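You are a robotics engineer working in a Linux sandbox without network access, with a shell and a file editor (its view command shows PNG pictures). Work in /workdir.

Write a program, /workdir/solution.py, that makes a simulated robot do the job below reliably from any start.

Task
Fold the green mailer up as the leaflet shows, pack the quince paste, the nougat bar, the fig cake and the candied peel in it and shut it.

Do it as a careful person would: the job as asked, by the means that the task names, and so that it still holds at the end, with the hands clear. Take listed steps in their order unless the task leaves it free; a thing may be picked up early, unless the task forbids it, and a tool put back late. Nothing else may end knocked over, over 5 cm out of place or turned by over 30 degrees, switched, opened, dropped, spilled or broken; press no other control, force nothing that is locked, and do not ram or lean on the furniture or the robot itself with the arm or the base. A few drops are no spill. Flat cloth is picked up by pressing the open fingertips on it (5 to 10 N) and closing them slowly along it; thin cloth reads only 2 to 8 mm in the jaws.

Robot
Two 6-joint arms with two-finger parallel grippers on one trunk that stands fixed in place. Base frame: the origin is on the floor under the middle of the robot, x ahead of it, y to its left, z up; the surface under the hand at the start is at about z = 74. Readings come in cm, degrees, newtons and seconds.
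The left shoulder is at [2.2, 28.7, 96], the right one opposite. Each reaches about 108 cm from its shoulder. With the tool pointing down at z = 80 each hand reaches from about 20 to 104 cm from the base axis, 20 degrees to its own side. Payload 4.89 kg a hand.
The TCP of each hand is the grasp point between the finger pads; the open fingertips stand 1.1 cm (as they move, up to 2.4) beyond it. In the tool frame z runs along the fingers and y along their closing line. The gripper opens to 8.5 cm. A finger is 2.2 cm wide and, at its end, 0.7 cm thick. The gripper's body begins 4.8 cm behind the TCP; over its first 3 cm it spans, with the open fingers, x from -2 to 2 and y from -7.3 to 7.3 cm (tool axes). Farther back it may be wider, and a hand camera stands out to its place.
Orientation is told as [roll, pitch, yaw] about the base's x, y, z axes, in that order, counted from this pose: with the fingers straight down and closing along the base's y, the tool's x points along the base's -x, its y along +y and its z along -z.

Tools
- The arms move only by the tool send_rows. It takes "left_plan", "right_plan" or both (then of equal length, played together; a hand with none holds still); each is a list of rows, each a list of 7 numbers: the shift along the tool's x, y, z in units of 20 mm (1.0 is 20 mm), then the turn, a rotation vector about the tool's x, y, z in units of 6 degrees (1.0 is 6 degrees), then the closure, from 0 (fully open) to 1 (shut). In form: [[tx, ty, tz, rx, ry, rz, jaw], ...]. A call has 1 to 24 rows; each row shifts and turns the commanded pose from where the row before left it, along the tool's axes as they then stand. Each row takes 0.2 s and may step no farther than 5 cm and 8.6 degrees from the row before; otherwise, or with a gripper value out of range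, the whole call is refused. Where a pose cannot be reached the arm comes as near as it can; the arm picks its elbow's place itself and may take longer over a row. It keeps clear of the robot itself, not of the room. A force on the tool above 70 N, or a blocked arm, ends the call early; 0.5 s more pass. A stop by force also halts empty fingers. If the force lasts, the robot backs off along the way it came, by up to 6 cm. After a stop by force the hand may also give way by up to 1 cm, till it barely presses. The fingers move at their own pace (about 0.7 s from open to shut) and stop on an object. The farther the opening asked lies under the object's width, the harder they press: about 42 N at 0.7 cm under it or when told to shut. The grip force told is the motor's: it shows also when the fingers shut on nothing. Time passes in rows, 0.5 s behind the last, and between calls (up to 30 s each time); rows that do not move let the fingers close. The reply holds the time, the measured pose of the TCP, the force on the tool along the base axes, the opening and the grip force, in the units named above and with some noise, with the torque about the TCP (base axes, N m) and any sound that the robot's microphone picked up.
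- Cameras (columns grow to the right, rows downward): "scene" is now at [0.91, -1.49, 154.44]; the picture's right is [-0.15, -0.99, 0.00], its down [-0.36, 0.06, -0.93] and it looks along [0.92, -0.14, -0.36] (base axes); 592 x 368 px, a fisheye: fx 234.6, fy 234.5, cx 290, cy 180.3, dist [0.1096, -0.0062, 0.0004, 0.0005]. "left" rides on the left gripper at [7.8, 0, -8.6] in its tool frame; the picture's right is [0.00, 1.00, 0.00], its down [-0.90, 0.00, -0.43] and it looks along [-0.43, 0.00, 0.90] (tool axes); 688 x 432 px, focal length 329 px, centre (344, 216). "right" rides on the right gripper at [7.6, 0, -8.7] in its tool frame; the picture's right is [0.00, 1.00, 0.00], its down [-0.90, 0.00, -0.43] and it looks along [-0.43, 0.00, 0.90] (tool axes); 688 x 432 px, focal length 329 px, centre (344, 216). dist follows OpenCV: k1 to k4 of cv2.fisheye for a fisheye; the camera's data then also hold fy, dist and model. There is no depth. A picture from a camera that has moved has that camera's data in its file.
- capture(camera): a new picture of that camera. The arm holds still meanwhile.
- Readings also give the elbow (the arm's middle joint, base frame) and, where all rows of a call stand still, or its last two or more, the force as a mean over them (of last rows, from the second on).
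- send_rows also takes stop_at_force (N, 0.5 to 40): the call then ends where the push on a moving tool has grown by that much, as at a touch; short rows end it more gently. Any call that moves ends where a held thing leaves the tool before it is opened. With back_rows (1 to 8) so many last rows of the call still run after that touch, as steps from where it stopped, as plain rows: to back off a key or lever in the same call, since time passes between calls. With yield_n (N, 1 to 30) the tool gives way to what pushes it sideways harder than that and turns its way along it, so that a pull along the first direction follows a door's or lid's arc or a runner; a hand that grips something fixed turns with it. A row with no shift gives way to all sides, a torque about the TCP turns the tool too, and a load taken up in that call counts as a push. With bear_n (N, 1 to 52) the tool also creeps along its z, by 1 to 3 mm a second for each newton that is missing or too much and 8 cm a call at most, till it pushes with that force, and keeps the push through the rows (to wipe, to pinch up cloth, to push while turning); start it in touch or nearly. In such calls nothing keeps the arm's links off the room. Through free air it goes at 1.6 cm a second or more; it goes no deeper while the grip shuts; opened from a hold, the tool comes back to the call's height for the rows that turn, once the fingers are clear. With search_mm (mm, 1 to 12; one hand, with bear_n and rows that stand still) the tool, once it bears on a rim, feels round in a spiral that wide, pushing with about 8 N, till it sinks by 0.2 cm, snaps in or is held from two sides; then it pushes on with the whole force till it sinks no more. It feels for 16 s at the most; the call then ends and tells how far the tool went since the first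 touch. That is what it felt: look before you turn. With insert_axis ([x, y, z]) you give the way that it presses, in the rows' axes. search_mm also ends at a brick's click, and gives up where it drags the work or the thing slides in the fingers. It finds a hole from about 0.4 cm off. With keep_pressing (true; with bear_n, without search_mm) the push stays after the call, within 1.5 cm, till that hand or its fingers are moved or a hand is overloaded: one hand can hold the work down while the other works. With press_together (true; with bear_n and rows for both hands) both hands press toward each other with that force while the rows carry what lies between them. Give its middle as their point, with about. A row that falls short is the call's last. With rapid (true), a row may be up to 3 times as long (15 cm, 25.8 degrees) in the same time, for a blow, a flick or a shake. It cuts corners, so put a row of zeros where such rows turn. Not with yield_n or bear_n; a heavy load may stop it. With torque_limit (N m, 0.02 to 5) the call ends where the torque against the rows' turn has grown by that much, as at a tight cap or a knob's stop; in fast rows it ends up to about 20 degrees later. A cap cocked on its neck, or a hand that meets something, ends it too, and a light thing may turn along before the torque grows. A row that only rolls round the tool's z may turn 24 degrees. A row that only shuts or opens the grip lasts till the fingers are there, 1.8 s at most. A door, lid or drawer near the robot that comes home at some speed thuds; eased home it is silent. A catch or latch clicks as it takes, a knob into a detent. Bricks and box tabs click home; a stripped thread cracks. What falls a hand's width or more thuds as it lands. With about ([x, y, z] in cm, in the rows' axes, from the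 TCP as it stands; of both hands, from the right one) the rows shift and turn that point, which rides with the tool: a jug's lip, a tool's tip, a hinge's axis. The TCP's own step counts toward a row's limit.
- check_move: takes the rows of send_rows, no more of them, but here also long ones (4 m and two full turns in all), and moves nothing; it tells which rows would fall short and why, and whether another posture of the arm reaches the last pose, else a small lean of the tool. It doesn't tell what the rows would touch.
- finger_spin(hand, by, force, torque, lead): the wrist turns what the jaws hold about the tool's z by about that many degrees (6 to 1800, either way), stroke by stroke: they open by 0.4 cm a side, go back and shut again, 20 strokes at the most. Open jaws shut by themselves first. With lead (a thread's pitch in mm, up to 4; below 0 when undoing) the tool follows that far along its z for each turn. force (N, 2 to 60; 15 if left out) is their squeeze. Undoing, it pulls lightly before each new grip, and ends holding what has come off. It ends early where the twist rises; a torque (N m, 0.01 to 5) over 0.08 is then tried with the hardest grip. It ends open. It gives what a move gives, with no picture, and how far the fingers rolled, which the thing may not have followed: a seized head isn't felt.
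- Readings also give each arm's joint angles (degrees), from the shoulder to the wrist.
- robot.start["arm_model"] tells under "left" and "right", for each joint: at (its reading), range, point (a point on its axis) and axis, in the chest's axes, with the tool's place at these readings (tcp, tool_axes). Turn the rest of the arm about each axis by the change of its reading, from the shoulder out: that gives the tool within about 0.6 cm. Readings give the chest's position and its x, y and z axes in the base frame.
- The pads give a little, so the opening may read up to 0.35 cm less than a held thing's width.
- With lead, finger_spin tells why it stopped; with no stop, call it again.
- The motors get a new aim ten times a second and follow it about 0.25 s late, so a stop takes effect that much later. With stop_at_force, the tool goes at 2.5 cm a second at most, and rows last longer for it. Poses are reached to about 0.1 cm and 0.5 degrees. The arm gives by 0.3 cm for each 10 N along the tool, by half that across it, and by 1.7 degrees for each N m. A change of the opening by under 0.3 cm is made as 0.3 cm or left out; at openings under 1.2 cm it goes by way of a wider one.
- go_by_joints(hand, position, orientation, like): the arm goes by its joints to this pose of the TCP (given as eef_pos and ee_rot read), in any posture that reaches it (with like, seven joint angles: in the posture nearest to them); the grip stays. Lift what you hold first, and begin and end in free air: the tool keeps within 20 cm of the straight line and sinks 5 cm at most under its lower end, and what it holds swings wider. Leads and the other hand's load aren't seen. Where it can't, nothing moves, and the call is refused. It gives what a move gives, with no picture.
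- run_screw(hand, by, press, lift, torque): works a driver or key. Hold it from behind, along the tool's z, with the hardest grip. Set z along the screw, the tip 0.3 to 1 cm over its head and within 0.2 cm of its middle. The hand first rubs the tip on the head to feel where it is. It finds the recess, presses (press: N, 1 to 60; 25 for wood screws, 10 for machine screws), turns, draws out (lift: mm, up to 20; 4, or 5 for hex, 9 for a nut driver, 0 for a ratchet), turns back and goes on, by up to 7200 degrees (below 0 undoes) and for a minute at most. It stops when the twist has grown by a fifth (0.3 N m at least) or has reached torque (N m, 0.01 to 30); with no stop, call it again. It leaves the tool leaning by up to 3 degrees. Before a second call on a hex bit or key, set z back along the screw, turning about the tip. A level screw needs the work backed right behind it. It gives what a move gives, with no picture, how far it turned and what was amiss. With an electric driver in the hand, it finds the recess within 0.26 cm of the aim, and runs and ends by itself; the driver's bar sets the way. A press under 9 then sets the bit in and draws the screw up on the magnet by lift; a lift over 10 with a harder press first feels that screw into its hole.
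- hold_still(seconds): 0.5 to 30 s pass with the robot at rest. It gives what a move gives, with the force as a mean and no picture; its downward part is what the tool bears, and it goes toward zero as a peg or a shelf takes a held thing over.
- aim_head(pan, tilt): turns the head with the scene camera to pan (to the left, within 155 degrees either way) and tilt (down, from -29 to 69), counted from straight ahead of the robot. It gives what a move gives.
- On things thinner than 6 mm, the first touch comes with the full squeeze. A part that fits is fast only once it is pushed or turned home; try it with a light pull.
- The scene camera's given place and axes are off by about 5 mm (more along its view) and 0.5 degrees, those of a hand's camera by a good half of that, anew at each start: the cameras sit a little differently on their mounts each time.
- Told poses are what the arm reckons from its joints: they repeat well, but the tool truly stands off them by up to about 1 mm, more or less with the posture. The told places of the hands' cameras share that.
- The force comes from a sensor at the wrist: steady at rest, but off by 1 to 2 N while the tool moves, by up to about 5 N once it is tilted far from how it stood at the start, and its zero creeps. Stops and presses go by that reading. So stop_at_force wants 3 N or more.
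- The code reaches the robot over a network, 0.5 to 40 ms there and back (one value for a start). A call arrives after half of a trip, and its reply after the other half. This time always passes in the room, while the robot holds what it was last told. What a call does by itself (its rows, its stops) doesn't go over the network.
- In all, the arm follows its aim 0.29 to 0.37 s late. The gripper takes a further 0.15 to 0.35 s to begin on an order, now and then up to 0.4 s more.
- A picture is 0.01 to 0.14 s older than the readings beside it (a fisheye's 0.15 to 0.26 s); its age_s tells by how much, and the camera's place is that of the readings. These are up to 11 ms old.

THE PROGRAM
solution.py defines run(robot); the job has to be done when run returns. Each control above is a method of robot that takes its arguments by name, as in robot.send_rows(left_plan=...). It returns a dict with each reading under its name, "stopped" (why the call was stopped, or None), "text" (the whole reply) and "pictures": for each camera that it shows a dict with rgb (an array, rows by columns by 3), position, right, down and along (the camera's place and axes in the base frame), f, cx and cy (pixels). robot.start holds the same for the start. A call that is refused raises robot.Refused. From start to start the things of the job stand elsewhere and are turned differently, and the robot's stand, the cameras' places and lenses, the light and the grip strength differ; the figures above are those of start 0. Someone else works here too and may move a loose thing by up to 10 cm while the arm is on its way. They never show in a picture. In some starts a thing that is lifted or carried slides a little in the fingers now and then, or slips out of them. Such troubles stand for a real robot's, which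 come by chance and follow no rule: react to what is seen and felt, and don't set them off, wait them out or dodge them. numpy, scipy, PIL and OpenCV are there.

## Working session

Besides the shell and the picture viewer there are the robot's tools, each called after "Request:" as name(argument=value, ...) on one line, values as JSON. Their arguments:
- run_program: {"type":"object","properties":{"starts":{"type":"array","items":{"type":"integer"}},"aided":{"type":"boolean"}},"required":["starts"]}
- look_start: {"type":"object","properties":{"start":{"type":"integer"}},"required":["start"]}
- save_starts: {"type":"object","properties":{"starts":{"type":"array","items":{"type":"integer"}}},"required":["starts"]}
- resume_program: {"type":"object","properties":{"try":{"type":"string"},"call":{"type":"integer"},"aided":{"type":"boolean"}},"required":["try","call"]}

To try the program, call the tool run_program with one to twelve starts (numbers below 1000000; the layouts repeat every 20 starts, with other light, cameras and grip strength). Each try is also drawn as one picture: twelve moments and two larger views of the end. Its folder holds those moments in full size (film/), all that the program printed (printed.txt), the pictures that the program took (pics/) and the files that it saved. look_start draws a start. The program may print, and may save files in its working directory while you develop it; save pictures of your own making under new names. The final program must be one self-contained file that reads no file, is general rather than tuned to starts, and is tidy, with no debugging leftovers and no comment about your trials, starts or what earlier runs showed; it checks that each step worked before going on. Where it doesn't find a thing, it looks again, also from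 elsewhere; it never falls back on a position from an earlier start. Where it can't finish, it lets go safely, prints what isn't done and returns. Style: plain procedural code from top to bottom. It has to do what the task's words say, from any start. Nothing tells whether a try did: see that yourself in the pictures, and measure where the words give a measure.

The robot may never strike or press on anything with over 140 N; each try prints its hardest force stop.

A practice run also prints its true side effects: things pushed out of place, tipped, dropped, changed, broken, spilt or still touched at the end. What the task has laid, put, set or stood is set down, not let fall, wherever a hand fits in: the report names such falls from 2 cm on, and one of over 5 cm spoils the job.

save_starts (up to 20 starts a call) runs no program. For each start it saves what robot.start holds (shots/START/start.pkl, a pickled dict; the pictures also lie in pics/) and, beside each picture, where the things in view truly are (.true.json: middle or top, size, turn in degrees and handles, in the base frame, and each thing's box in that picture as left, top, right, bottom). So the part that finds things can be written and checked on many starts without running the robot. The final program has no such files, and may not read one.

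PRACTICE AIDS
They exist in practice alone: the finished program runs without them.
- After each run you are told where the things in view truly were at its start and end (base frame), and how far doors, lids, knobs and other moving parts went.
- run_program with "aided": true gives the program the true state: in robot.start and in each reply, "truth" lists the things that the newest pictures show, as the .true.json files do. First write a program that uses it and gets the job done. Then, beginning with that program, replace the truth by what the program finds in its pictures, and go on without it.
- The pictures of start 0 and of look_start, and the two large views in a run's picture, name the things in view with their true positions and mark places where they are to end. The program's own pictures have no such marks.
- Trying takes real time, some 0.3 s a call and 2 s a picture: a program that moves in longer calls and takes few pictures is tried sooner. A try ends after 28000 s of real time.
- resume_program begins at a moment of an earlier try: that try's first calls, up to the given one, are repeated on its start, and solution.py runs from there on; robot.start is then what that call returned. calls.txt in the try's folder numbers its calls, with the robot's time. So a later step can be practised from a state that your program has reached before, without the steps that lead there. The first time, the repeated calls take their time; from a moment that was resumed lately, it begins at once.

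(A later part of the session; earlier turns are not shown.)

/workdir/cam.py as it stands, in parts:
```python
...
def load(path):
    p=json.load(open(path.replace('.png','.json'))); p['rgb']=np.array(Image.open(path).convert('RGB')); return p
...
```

Request:
run_program(starts=[1,3,5,10,22], aided=true)

```text
start 1: the program ran to its end; ended at 52 s after 22 calls; force stops 0; side effects: gift box is still touched; picture: runs/023_start1/film.png
truly, at the start (base frame, cm): green mailer middle [67.0, -7.7, 74.1], turned -78.0 degrees; quince paste middle [69.3, 25.6, 74.9], turned 55.0 degrees; green mailer inside top [67.4, -7.6, 74.3], turned -78.0 degrees; nougat bar middle [80.3, 18.1, 74.8], turned 112.0 degrees; fig cake middle [87.9, -33.1, 74.9], turned 2.0 degrees; candied peel middle [76.6, -56.7, 74.8], turned -39.0 degrees; green mailer left inner wall middle [63.0, 11.0, 74.1], turned to 0.0 degrees (shut 90.0, open 0.0); green mailer right front ear middle [61.3, -21.2, 74.1], turned to -0.0 degrees (shut 90.0, open 0.0); green mailer left wall top middle [63.6, 7.9, 74.1], turned to 0.0 degrees (shut 90.0, open 0.0); green mailer left front ear middle [56.2, 2.2, 74.1], turned to -0.0 degrees (shut 90.0, open 0.0); green mailer left outer wall middle [64.3, 4.7, 74.1], turned to -0.0 degrees (shut 90.0, open 0.0); green mailer right inner wall middle [71.1, -26.4, 74.1], turned to 0.0 degrees (shut 90.0, open 0.0); green mailer right wall top middle [70.4, -23.3, 74.1], turned to 0.0 degrees (shut 90.0, open 0.0); green mailer right outer wall middle [69.7, -20.2, 74.1], turned to -0.0 degrees (shut 90.0, open 0.0); green mailer left back ear middle [72.7, 5.8, 74.1], turned to 0.0 degrees (shut 90.0, open 0.0); green mailer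 front wall middle [58.7, -9.5, 74.1], turned to 0.0 degrees (shut 90.0, open 0.0)
truly, at the end (base frame, cm): green mailer middle [61.9, -7.9, 74.1], turned -85.0 degrees; quince paste middle [69.3, 25.6, 74.9], turned 55.0 degrees; green mailer inside top [62.3, -7.9, 74.3], turned -85.0 degrees; nougat bar middle [80.3, 18.1, 74.8], turned 112.0 degrees; fig cake middle [87.9, -33.1, 74.9], turned 2.0 degrees; green mailer front wall middle [56.5, -8.3, 77.0], turned to 92.9 degrees (shut 90.0, open 0.0); green mailer back wall middle [70.2, -7.2, 75.4], turned to 26.2 degrees (shut 90.0, open 0.0); green mailer right front ear middle [56.0, -20.0, 77.0], turned to -34.3 degrees (shut 90.0, open 0.0); green mailer left outer wall middle [60.9, 4.8, 74.2], turned to 0.3 degrees (shut 90.0, open 0.0); green mailer left back ear middle [69.1, 4.7, 75.4], turned to 0.1 degrees (shut 90.0, open 0.0); green mailer left front ear middle [54.1, 3.1, 77.0], turned to -34.3 degrees (shut 90.0, open 0.0); green mailer left wall top middle [60.7, 8.0, 74.2], turned to 0.1 degrees (shut 90.0, open 0.0); green mailer lid middle [77.7, -6.7, 79.1], turned to -0.1 degrees (shut 90.0, open 0.0); green mailer right outer wall middle [63.0, -20.6, 74.2], turned to 0.6 degrees (shut 90.0, open 0.0); green mailer right back ear middle [71.0, -19.2, 75.4], turned to 0.0 degrees (shut 90.0, open 0.0); green mailer left lid wing middle [76.9, 4.1, 79.2], turned to 0.1 degrees (shut 90.0, open 0.0)
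truly, parts that move: green mailer left inner wall turns from 90 (shut) to 0 (open) degrees: 0 at the start, 0 to 0 on the way, 0 at the end; green mailer right front ear turns from 90 (shut) to 0 (open) degrees: -0 at the start, -62.3 to -0 on the way, -34.3 at the end; green mailer left wall top turns from 90 (shut) to 0 (open) degrees: 0 at the start, 0 to 0.1 on the way, 0.1 at the end; green mailer left front ear turns from 90 (shut) to 0 (open) degrees: -0 at the start, -62.3 to -0 on the way, -34.3 at the end; green mailer left outer wall turns from 90 (shut) to 0 (open) degrees: -0 at the start, -0 to 0.3 on the way, 0.3 at the end; green mailer right inner wall turns from 90 (shut) to 0 (open) degrees: 0 at the start, 0 to 0 on the way, 0 at the end; green mailer right wall top turns from 90 (shut) to 0 (open) degrees: 0 at the start, -0.1 to 0 on the way, -0.1 at the end; green mailer right outer wall turns from 90 (shut) to 0 (open) degrees: -0 at the start, -0 to 0.6 on the way, 0.6 at the end

start 3: the program crashed; ended at 28 s after 13 calls; force stops 1, the hardest at 70 N; side effects: gift box is still touched; gift box front is still touched; picture: runs/023_start3/film.png
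truly, at the start (base frame, cm): green mailer middle [70.7, -9.6, 74.1], turned -99.0 degrees; quince paste middle [75.2, 21.0, 74.9], turned 39.0 degrees; green mailer inside top [71.1, -9.7, 74.3], turned -99.0 degrees; nougat bar middle [63.7, 29.5, 74.8], turned -138.0 degrees; fig cake middle [59.0, -34.9, 74.9], turned -1.0 degrees; candied peel middle [71.8, -39.5, 74.8], turned 150.0 degrees; green mailer left front ear middle [64.1, 3.5, 74.1], turned to -0.0 degrees (shut 90.0, open 0.0); green mailer left inner wall middle [73.5, 9.3, 74.1], turned to 0.0 degrees (shut 90.0, open 0.0); green mailer left wall top middle [73.1, 6.2, 74.1], turned to 0.0 degrees (shut 90.0, open 0.0); green mailer right front ear middle [60.6, -20.2, 74.1], turned to -0.0 degrees (shut 90.0, open 0.0); green mailer left outer wall middle [72.6, 3.0, 74.1], turned to -0.0 degrees (shut 90.0, open 0.0); green mailer right inner wall middle [67.9, -28.6, 74.1], turned to 0.0 degrees (shut 90.0, open 0.0); green mailer right wall top middle [68.3, -25.4, 74.1], turned to 0.0 degrees (shut 90.0, open 0.0); green mailer right outer wall middle [68.8, -22.2, 74.1], turned to -0.0 degrees (shut 90.0, open 0.0); green mailer front wall middle [62.3, -8.3, 74.1], turned to 0.0 degrees (shut 90.0, open 0.0); green mailer left back ear middle [80.8, 1.0, 74.1], turned to 0.0 degrees (shut 90.0, open 0.0)
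truly, at the end (base frame, cm): green mailer middle [63.2, -9.7, 74.1], turned -85.0 degrees; quince paste middle [75.2, 21.0, 74.9], turned 39.0 degrees; green mailer inside top [63.6, -9.6, 74.3], turned -85.0 degrees; nougat bar middle [63.7, 29.5, 74.8], turned -138.0 degrees; candied peel middle [71.8, -39.5, 74.8], turned 150.0 degrees; green mailer front wall middle [59.5, -10.0, 76.3], turned to 131.4 degrees (shut 90.0, open 0.0); green mailer back wall middle [71.5, -8.9, 75.4], turned to 25.5 degrees (shut 90.0, open 0.0); green mailer right front ear middle [60.5, -21.9, 76.2], turned to -0.4 degrees (shut 90.0, open 0.0); green mailer left outer wall middle [62.0, 3.0, 74.2], turned to 0.5 degrees (shut 90.0, open 0.0); green mailer left front ear middle [58.3, 1.9, 76.2], turned to -0.5 degrees (shut 90.0, open 0.0); green mailer left back ear middle [70.2, 3.0, 75.4], turned to 0.4 degrees (shut 90.0, open 0.0); green mailer right outer wall middle [64.4, -22.4, 74.2], turned to 0.2 degrees (shut 90.0, open 0.0); green mailer left wall top middle [61.7, 6.3, 74.2], turned to 0.0 degrees (shut 90.0, open 0.0); green mailer right wall top middle [64.7, -25.6, 74.2], turned to -0.1 degrees (shut 90.0, open 0.0); green mailer lid middle [79.0, -8.2, 79.0], turned to -0.1 degrees (shut 90.0, open 0.0); green mailer right back ear middle [72.4, -20.8, 75.3], turned to 0.1 degrees (shut 90.0, open 0.0)
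truly, parts that move: green mailer left front ear turns from 90 (shut) to 0 (open) degrees: -0 at the start, -0.5 to -0 on the way, -0.5 at the end; green mailer left inner wall turns from 90 (shut) to 0 (open) degrees: 0 at the start, 0 to 0 on the way, 0 at the end; green mailer left wall top turns from 90 (shut) to 0 (open) degrees: 0 at the start, 0 to 0.1 on the way, 0 at the end; green mailer right front ear turns from 90 (shut) to 0 (open) degrees: -0 at the start, -0.4 to -0 on the way, -0.4 at the end; green mailer left outer wall turns from 90 (shut) to 0 (open) degrees: -0 at the start, -0 to 0.5 on the way, 0.5 at the end; green mailer right inner wall turns from 90 (shut) to 0 (open) degrees: 0 at the start, 0 to 0 on the way, 0 at the end; green mailer right wall top turns from 90 (shut) to 0 (open) degrees: 0 at the start, -0.1 to 0 on the way, -0.1 at the end; green mailer right outer wall turns from 90 (shut) to 0 (open) degrees: -0 at the start, -0 to 0.2 on the way, 0.2 at the end
Traceback (most recent call last):
  File "solution.py", line 21, in run
    go(right=[tip([3,-12,-3],RR)]+[at(a) for a in (0,15,30,45,60,75,90,105,120,135,148)]); go(right=[at(156),at(164)],step=.4,hold=2); show('over')
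    ~~^^^^^^^^^^^^^^^^^^^^^^^^^^^^^^^^^^^^^^^^^^^^^^^^^^^^^^^^^^^^^^^^^^^^^^^^^^^^^^^^^^^
  File "<string>", line 87, in go
RuntimeError: stopped

start 5: the program ran to its end; ended at 50 s after 22 calls; force stops 0; side effects: gift box is still touched; picture: runs/023_start5/film.png
truly, at the start (base frame, cm): green mailer middle [57.8, -10.8, 74.1], turned -82.0 degrees; quince paste middle [76.1, 16.1, 74.9], turned -89.0 degrees; green mailer inside top [58.2, -10.8, 74.3], turned -82.0 degrees; nougat bar middle [64.8, 33.1, 74.8], turned -113.0 degrees; fig cake middle [74.1, -36.9, 74.9], turned -157.0 degrees; candied peel middle [75.7, -26.2, 74.8], turned -18.0 degrees; green mailer right inner wall middle [60.4, -29.8, 74.1], turned to 0.0 degrees (shut 90.0, open 0.0); green mailer right wall top middle [59.9, -26.7, 74.1], turned to 0.0 degrees (shut 90.0, open 0.0); green mailer right outer wall middle [59.5, -23.5, 74.1], turned to -0.0 degrees (shut 90.0, open 0.0); green mailer right back ear middle [67.7, -21.6, 74.1], turned to 0.0 degrees (shut 90.0, open 0.0); green mailer right front ear middle [51.1, -23.9, 74.1], turned to -0.0 degrees (shut 90.0, open 0.0); green mailer left inner wall middle [55.2, 8.1, 74.1], turned to 0.0 degrees (shut 90.0, open 0.0); green mailer left wall top middle [55.6, 5.0, 74.1], turned to 0.0 degrees (shut 90.0, open 0.0); green mailer right lid wing middle [76.1, -19.2, 74.1], turned to 0.0 degrees (shut 90.0, open 0.0); green mailer left outer wall middle [56.0, 1.8, 74.1], turned to -0.0 degrees (shut 90.0, open 0.0); green mailer left front ear middle [47.8, -0.1, 74.1], turned to -0.0 degrees (shut 90.0, open 0.0)
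truly, at the end (base frame, cm): green mailer middle [52.4, -11.0, 74.1], turned -86.0 degrees; quince paste middle [76.1, 16.1, 74.9], turned -89.0 degrees; green mailer inside top [52.8, -11.0, 74.3], turned -86.0 degrees; nougat bar middle [64.8, 33.1, 74.8], turned -113.0 degrees; fig cake middle [74.1, -36.9, 74.9], turned -157.0 degrees; candied peel middle [75.7, -26.2, 74.8], turned -18.0 degrees; green mailer front wall middle [47.0, -11.4, 77.0], turned to 93.0 degrees (shut 90.0, open 0.0); green mailer back wall middle [60.7, -10.4, 75.4], turned to 26.1 degrees (shut 90.0, open 0.0); green mailer right front ear middle [46.4, -23.0, 77.0], turned to -34.9 degrees (shut 90.0, open 0.0); green mailer left outer wall middle [51.5, 1.7, 74.2], turned to 0.7 degrees (shut 90.0, open 0.0); green mailer left back ear middle [59.7, 1.5, 75.4], turned to 0.1 degrees (shut 90.0, open 0.0); green mailer left front ear middle [44.7, 0.0, 77.0], turned to -34.9 degrees (shut 90.0, open 0.0); green mailer left wall top middle [51.3, 4.9, 74.2], turned to 0.1 degrees (shut 90.0, open 0.0); green mailer lid middle [68.2, -9.9, 79.1], turned to -0.2 degrees (shut 90.0, open 0.0); green mailer right outer wall middle [53.4, -23.7, 74.2], turned to 0.6 degrees (shut 90.0, open 0.0); green mailer right back ear middle [61.4, -22.4, 75.4], turned to 0.0 degrees (shut 90.0, open 0.0)
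truly, parts that move: green mailer right inner wall turns from 90 (shut) to 0 (open) degrees: 0 at the start, 0 to 0 on the way, 0 at the end; green mailer right wall top turns from 90 (shut) to 0 (open) degrees: 0 at the start, 0 to 0 on the way, -0 at the end; green mailer right outer wall turns from 90 (shut) to 0 (open) degrees: -0 at the start, -0 to 0.6 on the way, 0.6 at the end; green mailer right back ear turns from 90 (shut) to 0 (open) degrees: 0 at the start, 0 to 0 on the way, 0 at the end; green mailer right front ear turns from 90 (shut) to 0 (open) degrees: -0 at the start, -63.7 to -0 on the way, -34.9 at the end; green mailer left inner wall turns from 90 (shut) to 0 (open) degrees: 0 at the start, 0 to 0 on the way, 0 at the end; green mailer left wall top turns from 90 (shut) to 0 (open) degrees: 0 at the start, 0 to 0.1 on the way, 0.1 at the end; green mailer right lid wing turns from 90 (shut) to 0 (open) degrees: 0 at the start, 0 to 0 on the way, 0 at the end

start 10: the program ran to its end; ended at 51 s after 22 calls; force stops 0; side effects: gift box is still touched; picture: runs/023_start10/film.png
truly, at the start (base frame, cm): green mailer middle [65.8, 8.8, 74.1], turned -96.0 degrees; quince paste middle [62.2, 42.5, 74.9], turned 165.0 degrees; green mailer inside top [66.2, 8.8, 74.3], turned -96.0 degrees; nougat bar middle [83.1, 28.2, 74.8], turned 66.0 degrees; fig cake middle [56.4, -20.1, 74.9], turned -91.0 degrees; candied peel middle [61.3, -30.5, 74.8], turned 104.0 degrees; green mailer left inner wall middle [67.9, 27.9, 74.1], turned to 0.0 degrees (shut 90.0, open 0.0); green mailer left wall top middle [67.6, 24.7, 74.1], turned to 0.0 degrees (shut 90.0, open 0.0); green mailer left outer wall middle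 [67.2, 21.5, 74.1], turned to -0.0 degrees (shut 90.0, open 0.0); green mailer left front ear middle [58.8, 21.7, 74.1], turned to -0.0 degrees (shut 90.0, open 0.0); green mailer left back ear middle [75.5, 19.8, 74.1], turned to 0.0 degrees (shut 90.0, open 0.0); green mailer right inner wall middle [63.7, -10.2, 74.1], turned to 0.0 degrees (shut 90.0, open 0.0); green mailer front wall middle [57.3, 9.8, 74.1], turned to 0.0 degrees (shut 90.0, open 0.0); green mailer right wall top middle [64.0, -7.1, 74.1], turned to 0.0 degrees (shut 90.0, open 0.0); green mailer left lid wing middle [83.9, 17.7, 74.1], turned to 0.0 degrees (shut 90.0, open 0.0); green mailer right front ear middle [56.1, -2.2, 74.1], turned to -0.0 degrees (shut 90.0, open 0.0)
truly, at the end (base frame, cm): green mailer middle [58.2, 8.7, 74.1], turned -85.0 degrees; quince paste middle [62.2, 42.5, 74.9], turned 165.0 degrees; green mailer inside top [58.6, 8.7, 74.3], turned -85.0 degrees; nougat bar middle [83.1, 28.2, 74.8], turned 66.0 degrees; green mailer front wall middle [52.7, 8.2, 77.0], turned to 92.9 degrees (shut 90.0, open 0.0); green mailer back wall middle [66.4, 9.3, 75.5], turned to 26.5 degrees (shut 90.0, open 0.0); green mailer right front ear middle [52.2, -3.4, 77.0], turned to -34.3 degrees (shut 90.0, open 0.0); green mailer left outer wall middle [57.1, 21.4, 74.2], turned to 0.2 degrees (shut 90.0, open 0.0); green mailer left back ear middle [65.3, 21.2, 75.4], turned to 0.3 degrees (shut 90.0, open 0.0); green mailer left front ear middle [50.3, 19.6, 77.0], turned to -34.3 degrees (shut 90.0, open 0.0); green mailer left wall top middle [56.9, 24.6, 74.2], turned to -0.2 degrees (shut 90.0, open 0.0); green mailer lid middle [73.9, 9.9, 79.2], turned to 0.1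 degrees (shut 90.0, open 0.0); green mailer right outer wall middle [59.2, -4.1, 74.2], turned to 0.8 degrees (shut 90.0, open 0.0); green mailer right back ear middle [67.2, -2.6, 75.4], turned to 0.0 degrees (shut 90.0, open 0.0); green mailer left lid wing middle [73.1, 20.7, 79.2], turned to 0.1 degrees (shut 90.0, open 0.0); green mailer left inner wall middle [56.6, 27.8, 74.2], turned to -0.2 degrees (shut 90.0, open 0.0)
truly, parts that move: green mailer left inner wall turns from 90 (shut) to 0 (open) degrees: 0 at the start, -0.2 to 0 on the way, -0.2 at the end; green mailer left wall top turns from 90 (shut) to 0 (open) degrees: 0 at the start, -0.2 to 0 on the way, -0.2 at the end; green mailer left outer wall turns from 90 (shut) to 0 (open) degrees: -0 at the start, -0 to 0.3 on the way, 0.2 at the end; green mailer left front ear turns from 90 (shut) to 0 (open) degrees: -0 at the start, -62.4 to -0 on the way, -34.3 at the end; green mailer left back ear turns from 90 (shut) to 0 (open) degrees: 0 at the start, 0 to 0.4 on the way, 0.3 at the end; green mailer right inner wall turns from 90 (shut) to 0 (open) degrees: 0 at the start, 0 to 0 on the way, 0 at the end; green mailer front wall turns from 90 (shut) to 0 (open) degrees: 0 at the start, 0 to 155.9 on the way, 92.9 at the end; green mailer right wall top turns from 90 (shut) to 0 (open) degrees: 0 at the start, -0.1 to 0 on the way, -0.1 at the end

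start 22: the program ran to its end; ended at 52 s after 22 calls; force stops 0; side effects: gift box is still touched; picture: runs/023_start22/film.png
truly, at the start (base frame, cm): green mailer middle [66.0, -10.1, 74.1], turned -91.0 degrees; quince paste middle [71.8, 21.7, 74.9], turned 14.0 degrees; green mailer inside top [66.4, -10.1, 74.3], turned -91.0 degrees; nougat bar middle [87.4, 9.5, 74.8], turned -157.0 degrees; fig cake middle [55.8, -45.0, 74.9], turned -163.0 degrees; candied peel middle [66.6, -39.1, 74.8], turned -16.0 degrees; green mailer right inner wall middle [65.7, -29.2, 74.1], turned to 0.0 degrees (shut 90.0, open 0.0); green mailer right front ear middle [57.4, -21.9, 74.1], turned to -0.0 degrees (shut 90.0, open 0.0); green mailer left front ear middle [57.8, 2.0, 74.1], turned to -0.0 degrees (shut 90.0, open 0.0); green mailer right wall top middle [65.8, -26.1, 74.1], turned to 0.0 degrees (shut 90.0, open 0.0); green mailer left inner wall middle [66.3, 9.1, 74.1], turned to 0.0 degrees (shut 90.0, open 0.0); green mailer left wall top middle [66.3, 5.9, 74.1], turned to 0.0 degrees (shut 90.0, open 0.0); green mailer left outer wall middle [66.2, 2.7, 74.1], turned to -0.0 degrees (shut 90.0, open 0.0); green mailer right outer wall middle [65.8, -22.8, 74.1], turned to -0.0 degrees (shut 90.0, open 0.0); green mailer front wall middle [57.5, -10.0, 74.1], turned to 0.0 degrees (shut 90.0, open 0.0); green mailer left back ear middle [74.6, 1.8, 74.1], turned to 0.0 degrees (shut 90.0, open 0.0)
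truly, at the end (base frame, cm): green mailer middle [57.2, -10.2, 74.1], turned -86.0 degrees; quince paste middle [71.8, 21.7, 74.9], turned 14.0 degrees; green mailer inside top [57.6, -10.2, 74.3], turned -86.0 degrees; nougat bar middle [87.4, 9.5, 74.8], turned -157.0 degrees; candied peel middle [66.6, -39.1, 74.8], turned -16.0 degrees; green mailer front wall middle [51.7, -10.7, 77.0], turned to 92.8 degrees (shut 90.0, open 0.0); green mailer back wall middle [65.4, -9.6, 75.4], turned to 26.4 degrees (shut 90.0, open 0.0); green mailer right front ear middle [51.2, -22.3, 77.0], turned to -34.1 degrees (shut 90.0, open 0.0); green mailer left outer wall middle [56.2, 2.5, 74.2], turned to 0.9 degrees (shut 90.0, open 0.0); green mailer left back ear middle [64.3, 2.3, 75.4], turned to 0.1 degrees (shut 90.0, open 0.0); green mailer left front ear middle [49.4, 0.7, 77.0], turned to -34.1 degrees (shut 90.0, open 0.0); green mailer left wall top middle [55.9, 5.7, 74.2], turned to 0.1 degrees (shut 90.0, open 0.0); green mailer lid middle [72.9, -9.0, 79.2], turned to -0.1 degrees (shut 90.0, open 0.0); green mailer right outer wall middle [58.2, -23.0, 74.2], turned to 0.8 degrees (shut 90.0, open 0.0); green mailer right back ear middle [66.2, -21.6, 75.4], turned to 0.0 degrees (shut 90.0, open 0.0); green mailer left lid wing middle [72.1, 1.8, 79.2], turned to 0.1 degrees (shut 90.0, open 0.0)
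truly, parts that move: green mailer right inner wall turns from 90 (shut) to 0 (open) degrees: 0 at the start, 0 to 0 on the way, 0 at the end; green mailer right front ear turns from 90 (shut) to 0 (open) degrees: -0 at the start, -62.6 to 0.1 on the way, -34.1 at the end; green mailer left front ear turns from 90 (shut) to 0 (open) degrees: -0 at the start, -62.6 to 0.1 on the way, -34.1 at the end; green mailer right wall top turns from 90 (shut) to 0 (open) degrees: 0 at the start, -0.1 to 0 on the way, -0.1 at the end; green mailer left inner wall turns from 90 (shut) to 0 (open) degrees: 0 at the start, 0 to 0 on the way, 0 at the end; green mailer left wall top turns from 90 (shut) to 0 (open) degrees: 0 at the start, 0 to 0.1 on the way, 0.1 at the end; green mailer left outer wall turns from 90 (shut) to 0 (open) degrees: -0 at the start, -0 to 0.9 on the way, 0.9 at the end; green mailer right outer wall turns from 90 (shut) to 0 (open) degrees: -0 at the start, -0 to 0.8 on the way, 0.8 at the end
```

```bash
cd /workdir; cat log.txt | cut -c1-230
```

```text
===== [70.7 -9.6 74. ] 53.0
[4] caged |l -15.68 7.03 -0.01 F -1.0 1.7 2.1 |r 15.62 -7.03 0.03 F 0.5 -1.7 2.4 |M 70.7 -9.6 74.1 -99 0 |
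[7] moved |l -15.63 6.96 0.02 F -0.3 3.1 2.6 |r 15.61 -7.03 0.02 F 0.5 1.2 3.2 |M 61.8 -9.6 74.2 -88 0 |
[13] hold |l -2.95 8.73 0.91 F -1.5 -1.7 10.7 |r 4.97 -12.02 -2.94 F 0.3 -0.4 -0.7 |
[16] up |l -2.96 8.91 0.93 F -0.1 3.3 10.5 |r 5.04 -0.32 13.70 F -0.3 -1.6 -1.7 |M 65.6 -9.5 79.4 -87 69 | BW=68 FW=5
[18] down |l -2.96 8.90 0.93 F -0.2 2.7 10.6 |r 4.97 -16.98 4.08 F -0.2 0.0 -0.9 |M 62.7 -9.7 76.9 -87 28 | BW=28 FW=1
[22] over |l -2.78 2.05 5.49 F 1.2 3.0 0.8 g8.53 |r 3.02 -14.97 -2.96 F 0.1 0.2 -0.6 |M 62.6 -9.6 76.9 -87 28 |
[25] hold |l -2.77 0.60 0.94 F -1.3 -2.7 26.5 g8.56 |r 3.01 -15.01 -2.93 F -0.5 -0.1 -0.7 |M 61.9 -9.7 74.1 -87 0 | BW=26
  !! stopped in row 12 (left hand): the force on the tool passed its limit at 70 N (the readings are from after the stop); the commanded pose is now the measured one
===== [67.  -7.7 74. ] 52.5
[4] caged |l -15.58 7.03 -0.04 F -1.5 1.0 2.7 |r 15.65 -7.09 -0.01 F 1.3 -1.9 2.7 |M 67.0 -7.7 74.1 -78 0 |
[7] moved |l -15.60 7.02 -0.05 F -1.9 1.4 2.4 |r 15.63 -7.04 -0.02 F 0.8 1.8 2.5 |M 61.3 -7.7 74.2 -88 0 |
[14] hold |l -3.05 8.67 0.87 F -1.4 -1.9 13.2 |r 5.02 -12.05 -2.97 F -0.1 0.6 -0.4 |
[16] up |l -3.03 8.83 0.87 F -0.2 2.2 12.2 |r 5.04 -0.34 13.69 F 0.2 -0.3 -1.3 |M 65.1 -7.7 79.5 -87 69 | BW=68 FW=5 lid=1
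[18] down |l -3.03 8.81 0.88 F -0.7 2.3 12.4 |r 4.93 -17.01 4.03 F -0.3 1.2 -0.1 |M 62.2 -7.8 76.9 -88 28 | BW=28 FW=1
[23] over |l -2.82 2.01 5.52 F -1.5 -0.0 2.2 g8.52 |r 2.98 -15.04 -3.00 F 0.1 1.1 0.1 |M 62.1 -7.8 76.9 -88 28 |
[25] hold |l -2.77 0.60 0.90 F -4.5 -5.7 27.4 g8.56 |r 2.98 -15.08 -2.97 F -0.4 1.1 -0.1 |M 61.4 -7.8 74.1 -88 0 | BW=26 lid=0
[30] over |l -2.75 0.89 0.89 F -1.8 3.2 24.1 g8.6 |r 2.94 -2.22 1.96 F -0.6 -8.2 8.5 |M 61.9 -7.9 74.1 -85 0 | FW=155 LFE=-57 RFE=-57
[38] held |l -2.75 0.90 0.89 F -2.4 3.4 23.9 g8.6 |r 2.96 -2.17 1.89 F -0.8 -6.4 7.7 | FW=156 LFE=-62 RFE=-62
[40] back |l -2.75 0.90 0.89 F -2.0 2.8 24.4 g8.6 |r 3.05 -8.70 2.63 F -0.6 1.0 -0.1 | FW=92 LFE=-34 RFE=-34
[44] over |l -2.75 0.90 0.89 F -2.0 3.2 24.0 g8.6 |r 2.97 -2.17 1.90 F -0.3 -5.9 8.1 | FW=156 LFE=-62 RFE=-62
[46] back |l -2.75 0.90 0.89 F -2.3 2.8 24.5 g8.6 |r 3.05 -8.73 2.66 F -0.3 0.9 -0.2 | FW=93 LFE=-34 RFE=-34
[49] over |l -2.75 0.89 0.89 F -2.0 3.1 23.7 g8.6 |r 2.97 -2.19 1.87 F -0.4 -6.0 7.9 | FW=156 LFE=-62 RFE=-62
[52] back |l -2.75 0.89 0.89 F -2.7 2.6 24.7 g8.6 |r 3.05 -8.74 2.67 F -0.3 0.9 0.2 | FW=93 LFE=-34 RFE=-34
===== [65.8  8.8 74. ] 48.75
[4] caged |l -15.57 6.98 -0.06 F -0.2 -0.0 0.1 |r 15.68 -7.11 0.03 F 2.5 -2.7 4.9 |M 65.8 8.8 74.1 -96 0 |
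[7] moved |l -15.60 6.95 -0.05 F 0.7 0.3 0.3 |r 15.60 -7.02 0.03 F 0.2 0.9 3.1 |M 57.6 8.9 74.2 -88 0 |
[13] hold |l -2.96 8.71 0.82 F 1.0 -4.5 13.0 |r 5.04 -12.03 -3.01 F -1.1 -0.4 -0.1 |M 57.6 8.8 74.2 -88 0 |
[16] up |l -2.96 8.82 0.86 F 1.5 -1.6 12.6 |r 5.07 -0.33 13.73 F -0.9 -2.7 0.0 |M 61.3 8.9 79.5 -88 69 | BW=69 FW=5
[18] down |l -2.96 8.82 0.87 F 1.2 -1.4 12.9 |r 5.00 -17.06 4.00 F -0.4 -0.4 0.0 |M 58.4 8.8 76.9 -88 29 | BW=28 FW=1
[23] over |l -2.75 2.03 5.53 F 3.8 -1.3 -2.5 g8.51 |r 3.01 -15.03 -3.04 F -0.9 -0.8 -0.2 |M 58.3 8.8 76.9 -88 28 |
[25] hold |l -2.74 0.64 0.85 F 1.2 -8.4 26.0 g8.56 |r 3.01 -15.07 -3.01 F -0.9 -0.6 0.0 |M 57.6 8.8 74.1 -88 0 | BW=27
[30] over |l -2.69 0.95 0.86 F 3.6 -0.1 22.6 g8.6 |r 2.88 -2.27 2.03 F -0.9 -10.1 8.4 |M 58.1 8.7 74.1 -85 0 | FW=154 LFE=-54 RFE=-54 ROW=1
[38] held |l -2.67 0.97 0.86 F 3.7 0.4 22.2 g8.6 |r 2.92 -2.19 1.89 F -1.1 -7.9 6.7 | FW=156 LFE=-62 RFE=-62
[40] back |l -2.68 0.97 0.86 F 3.6 -0.2 23.0 g8.6 |r 2.96 -8.72 2.65 F -0.9 -0.8 0.0 | FW=92 LFE=-34 RFE=-34
[44] over |l -2.68 0.98 0.86 F 3.8 0.6 22.3 g8.6 |r 2.94 -2.24 1.89 F -0.8 -7.8 8.0 | FW=156 LFE=-62 RFE=-62
[46] back |l -2.69 0.98 0.86 F 3.4 -0.2 22.9 g8.6 |r 3.01 -8.74 2.67 F -0.8 -0.4 -0.2 | FW=93 LFE=-34 RFE=-34
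[49] over |l -2.69 0.98 0.86 F 3.8 0.7 22.3 g8.6 |r 2.95 -2.23 1.89 F -0.6 -7.4 7.7 |M 58.2 8.7 74.1 -85 0 | FW=156 LFE=-62 RFE=-62
[51] back |l -2.69 0.98 0.86 F 3.5 0.2 23.0 g8.6 |r 3.01 -8.76 2.68 F -1.2 -0.8 0.1 | FW=93 LFE=-34 RFE=-34
===== [ 57.8 -10.8  74. ] 43.0
[4] caged |l -15.62 7.10 -0.04 F -2.4 0.2 3.3 |r 15.60 -7.02 0.04 F 1.3 -1.3 2.5 |M 57.8 -10.8 74.1 -82 0 |
[7] moved |l -15.59 7.06 -0.02 F -1.8 2.4 3.2 |r 15.65 -7.01 0.02 F 0.8 1.8 3.5 |M 51.9 -10.8 74.2 -88 0 |
[13] hold |l -3.00 8.73 0.89 F -1.5 -3.8 11.7 |r 4.98 -12.01 -2.92 F 0.9 -0.2 -0.6 |
[16] up |l -2.97 8.85 0.90 F -0.6 -0.2 11.4 |r 5.04 -0.40 13.69 F 0.4 -0.8 -0.7 |M 55.7 -10.8 79.5 -87 69 | BW=69 FW=4
[18] down |l -2.97 8.85 0.91 F -0.9 -0.6 11.9 |r 5.05 -17.00 4.00 F 0.9 1.0 -0.5 |M 52.7 -10.9 76.9 -88 29 | BW=28 FW=1
[22] over |l -2.76 2.00 5.60 F 0.8 -0.5 -3.0 g8.52 |r 2.96 -15.02 -3.01 F 0.7 0.1 -0.3 |M 52.7 -10.8 76.9 -88 28 |
[24] hold |l -2.71 0.61 0.91 F -3.0 -6.5 23.9 g8.55 |r 2.96 -15.05 -2.97 F 1.0 0.2 -0.5 |M 51.9 -10.9 74.1 -88 0 | BW=26
[29] over |l -2.67 0.90 0.93 F 0.6 1.1 20.7 g8.61 |r 2.95 -2.23 2.01 F 0.5 -8.8 9.6 |M 52.4 -11.0 74.1 -86 0 | FW=155 LFE=-58 LOW=1 RFE=-58
[38] held |l -2.66 0.92 0.93 F 0.8 1.6 20.6 g8.61 |r 2.96 -2.16 1.94 F -0.1 -6.4 7.9 | FW=156 LFE=-63 RFE=-63
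[40] back |l -2.66 0.92 0.93 F 0.9 0.9 21.1 g8.61 |r 3.02 -8.73 2.74 F 0.5 0.8 -0.2 | FW=93 LFE=-34 RFE=-34
[43] over |l -2.66 0.92 0.93 F 1.0 1.8 20.7 g8.61 |r 2.96 -2.23 1.86 F 1.6 -7.4 8.6 | FW=156 LFE=-64 RFE=-64
[45] back |l -2.66 0.92 0.93 F 0.6 1.2 21.1 g8.61 |r 2.95 -8.72 2.72 F 0.8 1.3 -0.7 | FW=93 LFE=-35 RFE=-35
[48] over |l -2.67 0.92 0.93 F 1.4 1.7 20.7 g8.61 |r 2.93 -2.22 1.87 F -1.6 -6.8 8.7 | FW=156 LFE=-63 RFE=-63
[50] back |l -2.67 0.92 0.93 F 0.7 0.9 21.4 g8.61 |r 3.00 -8.70 2.71 F 0.6 0.4 -0.3 | FW=93 LFE=-35 RFE=-35
===== [ 66.  -10.1  74. ] 47.75
[5] caged |l -15.61 7.03 -0.02 F -0.7 0.5 0.4 |r 15.60 -7.04 -0.03 F 0.5 0.0 0.4 |M 66.0 -10.1 74.1 -91 0 |
[7] moved |l -15.65 6.98 -0.04 F -0.6 0.4 0.2 |r 15.61 -6.95 -0.01 F 0.4 0.4 0.0 |M 56.6 -10.0 74.2 -88 0 |
[14] hold |l -3.02 8.76 0.84 F -4.5 -5.2 12.2 |r 4.99 -11.98 -2.96 F 0.1 -1.1 -0.2 |M 56.6 -10.1 74.2 -88 0 |
[16] up |l -3.00 8.89 0.86 F -3.0 -1.1 11.2 |r 5.05 -0.36 13.75 F 0.2 -2.2 -0.3 |M 60.4 -10.0 79.5 -87 69 | BW=69 FW=4
[19] down |l -3.00 8.88 0.86 F -3.8 -1.5 11.3 |r 5.03 -17.01 4.01 F -0.1 -1.0 0.0 |M 57.4 -10.1 76.9 -87 29 | BW=28 FW=1
[23] over |l -2.79 2.04 5.47 F -1.7 -0.4 0.8 g8.53 |r 3.03 -15.01 -2.98 F 0.0 -1.0 0.4 |M 57.4 -10.1 76.9 -87 28 |
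[25] hold |l -2.77 0.64 0.90 F -4.1 -6.2 25.8 g8.55 |r 3.03 -15.04 -2.95 F -0.2 -1.0 0.0 |M 56.6 -10.1 74.1 -87 0 | BW=27
[30] over |l -2.73 0.94 0.88 F -2.8 2.2 21.8 g8.6 |r 2.94 -2.17 2.05 F 0.2 -8.3 9.6 |M 57.2 -10.2 74.1 -86 0 | FW=154 LFE=-54 LOW=1 RFE=-54 ROW=1
[38] held |l -2.72 0.95 0.88 F -3.0 2.4 21.7 g8.6 |r 2.94 -2.12 1.94 F 0.3 -6.4 8.0 | FW=156 LFE=-61 RFE=-61
[41] back |l -2.72 0.95 0.88 F -3.4 1.6 22.3 g8.6 |r 2.99 -8.68 2.73 F -0.2 -0.5 0.2 | FW=92 LFE=-33 RFE=-33
[44] over |l -2.72 0.95 0.88 F -2.6 2.1 21.4 g8.6 |r 2.94 -2.17 1.87 F 1.2 -8.3 8.0 | FW=156 LFE=-62 RFE=-62
[46] back |l -2.72 0.95 0.88 F -3.3 1.9 22.2 g8.6 |r 3.03 -8.70 2.67 F -0.0 -0.7 0.1 | FW=93 LFE=-34 RFE=-34
[50] over |l -2.74 0.95 0.88 F -3.0 2.4 21.1 g8.6 |r 2.95 -2.17 1.89 F 1.2 -7.8 7.7 | FW=156 LFE=-63 RFE=-63
[52] back |l -2.74 0.95 0.88 F -3.3 1.8 22.0 g8.6 |r 3.02 -8.73 2.66 F 0.2 -0.9 0.1 | FW=93 LFE=-34 RFE=-34
```

```bash
cd /workdir; python - <<'E'
import pickle,numpy as np
st=pickle.load(open('shots/2/start.pkl','rb'))
print(st.keys())
for h in('left','right'):
    m=st['arm_model'][h]
    print(h,{k:v for k,v in m.items() if k!='joints'} if isinstance(m,dict) else m)
    if isinstance(m,dict) and 'joints' in m:
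        for j in m['joints']: print('  ',j)
print(st['text'][:1500])
for s in range(20):
    st=pickle.load(open(f'shots/{s}/start.pkl','rb')); print(s,st['chest position'],st['left_eef_pos'],st['left_ee_rot'],st['right_eef_pos'],st['right_ee_rot'],st['head pan, tilt'])
E
CX=62 CY=-9 python - <<'E'
from PIL import Image
im=Image.open('/workdir/runs/023_start3/film.png'); print(im.size)
import os; print(os.listdir('/workdir/runs/023_start3/film'))
E
```

```text
dict_keys(['stopped', 'text', 'clock', 'left_eef_pos', 'left_ee_rot', 'left_contact_force', 'left_torque', 'left_finger_gap', 'left_finger_force', 'left_joint angles', 'left_elbow', 'right_eef_pos', 'right_ee_rot', 'right_contact_force', 'right_torque', 'right_finger_gap', 'right_finger_force', 'right_joint angles', 'right_elbow', 'chest position', 'chest axes', 'head pan, tilt', 'pictures', 'arm_model'])
left {'at': [18.39, 25.97, 0.0, 82.71, 108.69, 90.04, 18.29], 'range': [[-170.0, 170.0], [-95.0, 112.0], [0.0, 0.0], [2.0, 164.0], [-66.0, 273.0], [-170.0, 170.0], [-175.0, 175.0]], 'point': [[6.0, 42.0, 0.0], [1.65, 28.9, 0.0], [1.65, 28.9, 0.0], [23.44, 35.46, 38.21], [58.68, 23.75, 25.66], [54.67, 11.7, 25.66], [64.17, 8.55, 15.66]], 'axis': [[0.0, 0.0, -1.0], [0.3155, 0.9489, 0.0], [0.0, 0.0, 0.0], [0.3155, 0.9489, 0.0], [-0.3155, -0.9489, 0.0], [0.9489, -0.3155, 0.0003], [-0.0005, -0.0007, 1.0]], 'slides': [False, False, False, False, False, False, False], 'tcp': [64.17, 8.56, 1.45], 'tool_axes': [[-1.0, 0.0018, -0.0005], [0.0018, 1.0, 0.0007], [0.0005, 0.0007, -1.0]]}
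right {'at': [-10.88, 2.89, 0.0, 101.73, 104.71, 90.12, -10.93], 'range': [[-170.0, 170.0], [-95.0, 112.0], [0.0, 0.0], [2.0, 164.0], [-66.0, 273.0], [-170.0, 170.0], [-175.0, 175.0]], 'point': [[6.0, -42.0, 0.0], [8.6, -28.45, 0.0], [8.6, -28.45, 0.0], [8.23, -41.72, 42.45], [45.48, -48.88, 32.55], [47.88, -36.4, 32.55], [57.71, -38.32, 22.57]], 'axis': [[0.0, 0.0, 1.0], [0.1887, 0.982, 0.0], [0.0, 0.0, 0.0], [0.1887, 0.982, 0.0], [-0.1887, -0.982, 0.0], [-0.982, 0.1887, -0.0016], [0.0012, -0.0024, -1.0]], 'slides': [False, False, False, False, False, False, False], 'tcp': [57.73, -38.35, 8.37], 'tool_axes': [[-1.0, -0.0008, -0.0012], [-0.0008, 1.0, -0.0024], [0.0012, -0.0024, -1.0]]}
clock: 0.0
left_eef_pos: [64.15, 8.58, 97.46]
left_ee_rot: [0.0, 0.0, -0.1]
left_contact_force: [0.0, 0.0, 0.0]
left_torque: [0.0, 0.0, 0.0]
left_finger_gap: 8.53
left_finger_force: 0.0
left_joint angles: [18.4, 26.0, 0.0, 82.7, 108.7, 90.0, 18.3]
left_elbow: [23.39, 35.51, 134.2]
right_eef_pos: [57.74, -38.34, 104.36]
right_ee_rot: [-0.1, -0.1, 0.1]
right_contact_force: [0.0, 0.0, 0.0]
right_torque: [0.0, 0.0, 0.0]
right_finger_gap: 8.53
right_finger_force: 0.0
right_joint angles: [-10.9, 2.9, 0.0, 101.7, 104.7, 90.1, -10.9]
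right_elbow: [8.29, -41.7, 138.39]
chest position: [0.01, 0.01, 96.01]
chest axes: [[1.0, 0.0004, 0.0], [-0.0004, 1.0, 0.0], [0.0, 0.0, 1.0]]
head pan, tilt: [-3.6, 51.0]
0 [0.0, -0.01, 96.0] [54.13, 14.41, 105.35] [0.0, 0.0, -0.1] [57.08, -31.23, 102.99] [-0.1, 0.0, 0.0] [-8.9, 21.3]
1 [-0.0, 0.01, 96.01] [53.05, 18.07, 98.28] [0.0, 0.0, 0.0] [53.16, -32.41, 98.71] [0.0, 0.0, 0.1] [-1.3, 56.4]
2 [0.01, 0.01, 96.01] [64.15, 8.58, 97.46] [0.0, 0.0, -0.1] [57.74, -38.34, 104.36] [-0.1, -0.1, 0.1] [-3.6, 51.0]
3 [0.01, 0.01, 96.0] [58.69, 11.75, 100.06] [0.0, 0.0, 0.0] [54.57, -27.92, 103.08] [0.0, 0.0, 0.1] [0.9, 47.4]
4 [-0.01, 0.0, 96.0] [54.43, 13.28, 102.27] [0.2, 0.1, -0.1] [54.56, -27.72, 103.75] [0.0, 0.0, 0.0] [1.6, 47.2]
5 [0.01, 0.0, 95.99] [53.84, 15.62, 108.08] [0.0, 0.0, 0.0] [65.08, -40.68, 100.43] [0.0, 0.0, 0.0] [-12.8, 56.7]
6 [0.0, -0.0, 96.01] [57.58, 32.52, 105.29] [0.0, 0.0, 0.0] [54.15, -26.17, 103.41] [0.0, 0.0, 0.0] [-1.0, 44.9]
7 [-0.0, 0.01, 95.98] [68.33, 30.31, 103.24] [0.0, 0.0, 0.0] [57.3, -20.74, 105.41] [0.0, 0.0, 0.0] [-0.8, 56.1]
8 [-0.0, -0.0, 96.0] [62.56, 32.87, 105.78] [-0.2, 0.0, 0.0] [64.34, -25.61, 103.55] [0.0, 0.0, 0.0] [3.2, 46.0]
9 [0.01, 0.01, 96.0] [62.97, 36.45, 106.58] [0.0, 0.0, 0.0] [61.72, -15.01, 105.37] [0.0, 0.0, 0.0] [25.9, 38.8]
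10 [-0.0, 0.01, 95.99] [64.26, 31.58, 101.98] [0.0, 0.0, -0.2] [52.21, -20.6, 106.23] [0.0, -0.1, 0.0] [11.8, 46.9]
11 [-0.01, 0.01, 96.01] [57.59, 18.21, 98.12] [0.0, 0.0, 0.0] [54.34, -29.73, 99.42] [0.0, 0.0, 0.0] [-11.2, 42.8]
12 [-0.0, 0.0, 96.0] [65.63, 36.03, 99.76] [0.0, -0.1, -0.1] [59.48, -10.1, 100.48] [0.0, 0.0, 0.0] [18.6, 61.6]
13 [0.01, 0.01, 95.99] [57.39, 33.62, 101.29] [0.0, 0.1, 0.0] [55.26, -9.36, 104.02] [0.0, 0.0, 0.0] [11.9, 44.6]
14 [-0.01, -0.01, 96.0] [55.27, 9.25, 104.77] [0.0, 0.0, 0.0] [65.79, -37.58, 97.43] [0.0, 0.0, 0.0] [-20.2, 28.0]
15 [0.01, 0.01, 96.0] [55.4, 21.97, 108.1] [0.0, 0.0, 0.0] [70.14, -36.39, 102.12] [-0.1, 0.0, 0.1] [-0.8, 45.3]
16 [0.0, -0.0, 96.02] [54.42, 13.35, 105.22] [0.0, 0.0, 0.0] [63.27, -43.95, 97.4] [0.0, 0.0, 0.0] [5.3, 57.3]
17 [-0.01, 0.0, 96.01] [61.29, 31.1, 99.51] [0.0, -0.1, 0.2] [66.21, -30.84, 105.11] [0.0, 0.0, 0.1] [2.2, 27.6]
18 [-0.0, -0.0, 96.0] [58.02, 20.28, 107.52] [0.0, 0.0, 0.0] [57.21, -33.14, 104.65] [0.0, 0.0, 0.0] [-11.9, 56.9]
19 [-0.0, -0.0, 96.01] [54.77, 36.36, 101.59] [-0.1, 0.0, 0.1] [61.76, -15.23, 104.21] [-0.1, 0.0, 0.1] [33.6, 68.8]
(1280, 1000)
['09_25s.png', '10_25s.png', '02_7s.png', '03_8s.png', '05_13s.png', '00_0s.png', '11_28s.png', '06_13s.png', '04_8s.png', '08_18s.png', '01_7s.png', '07_18s.png']
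```

```bash
cd /workdir; python - <<'E'
from PIL import Image
im=Image.open('runs/023_start3/film.png').crop((0,540,1280,1000)); im.save('pics/a.png')
E
```

```text
(no output)
```

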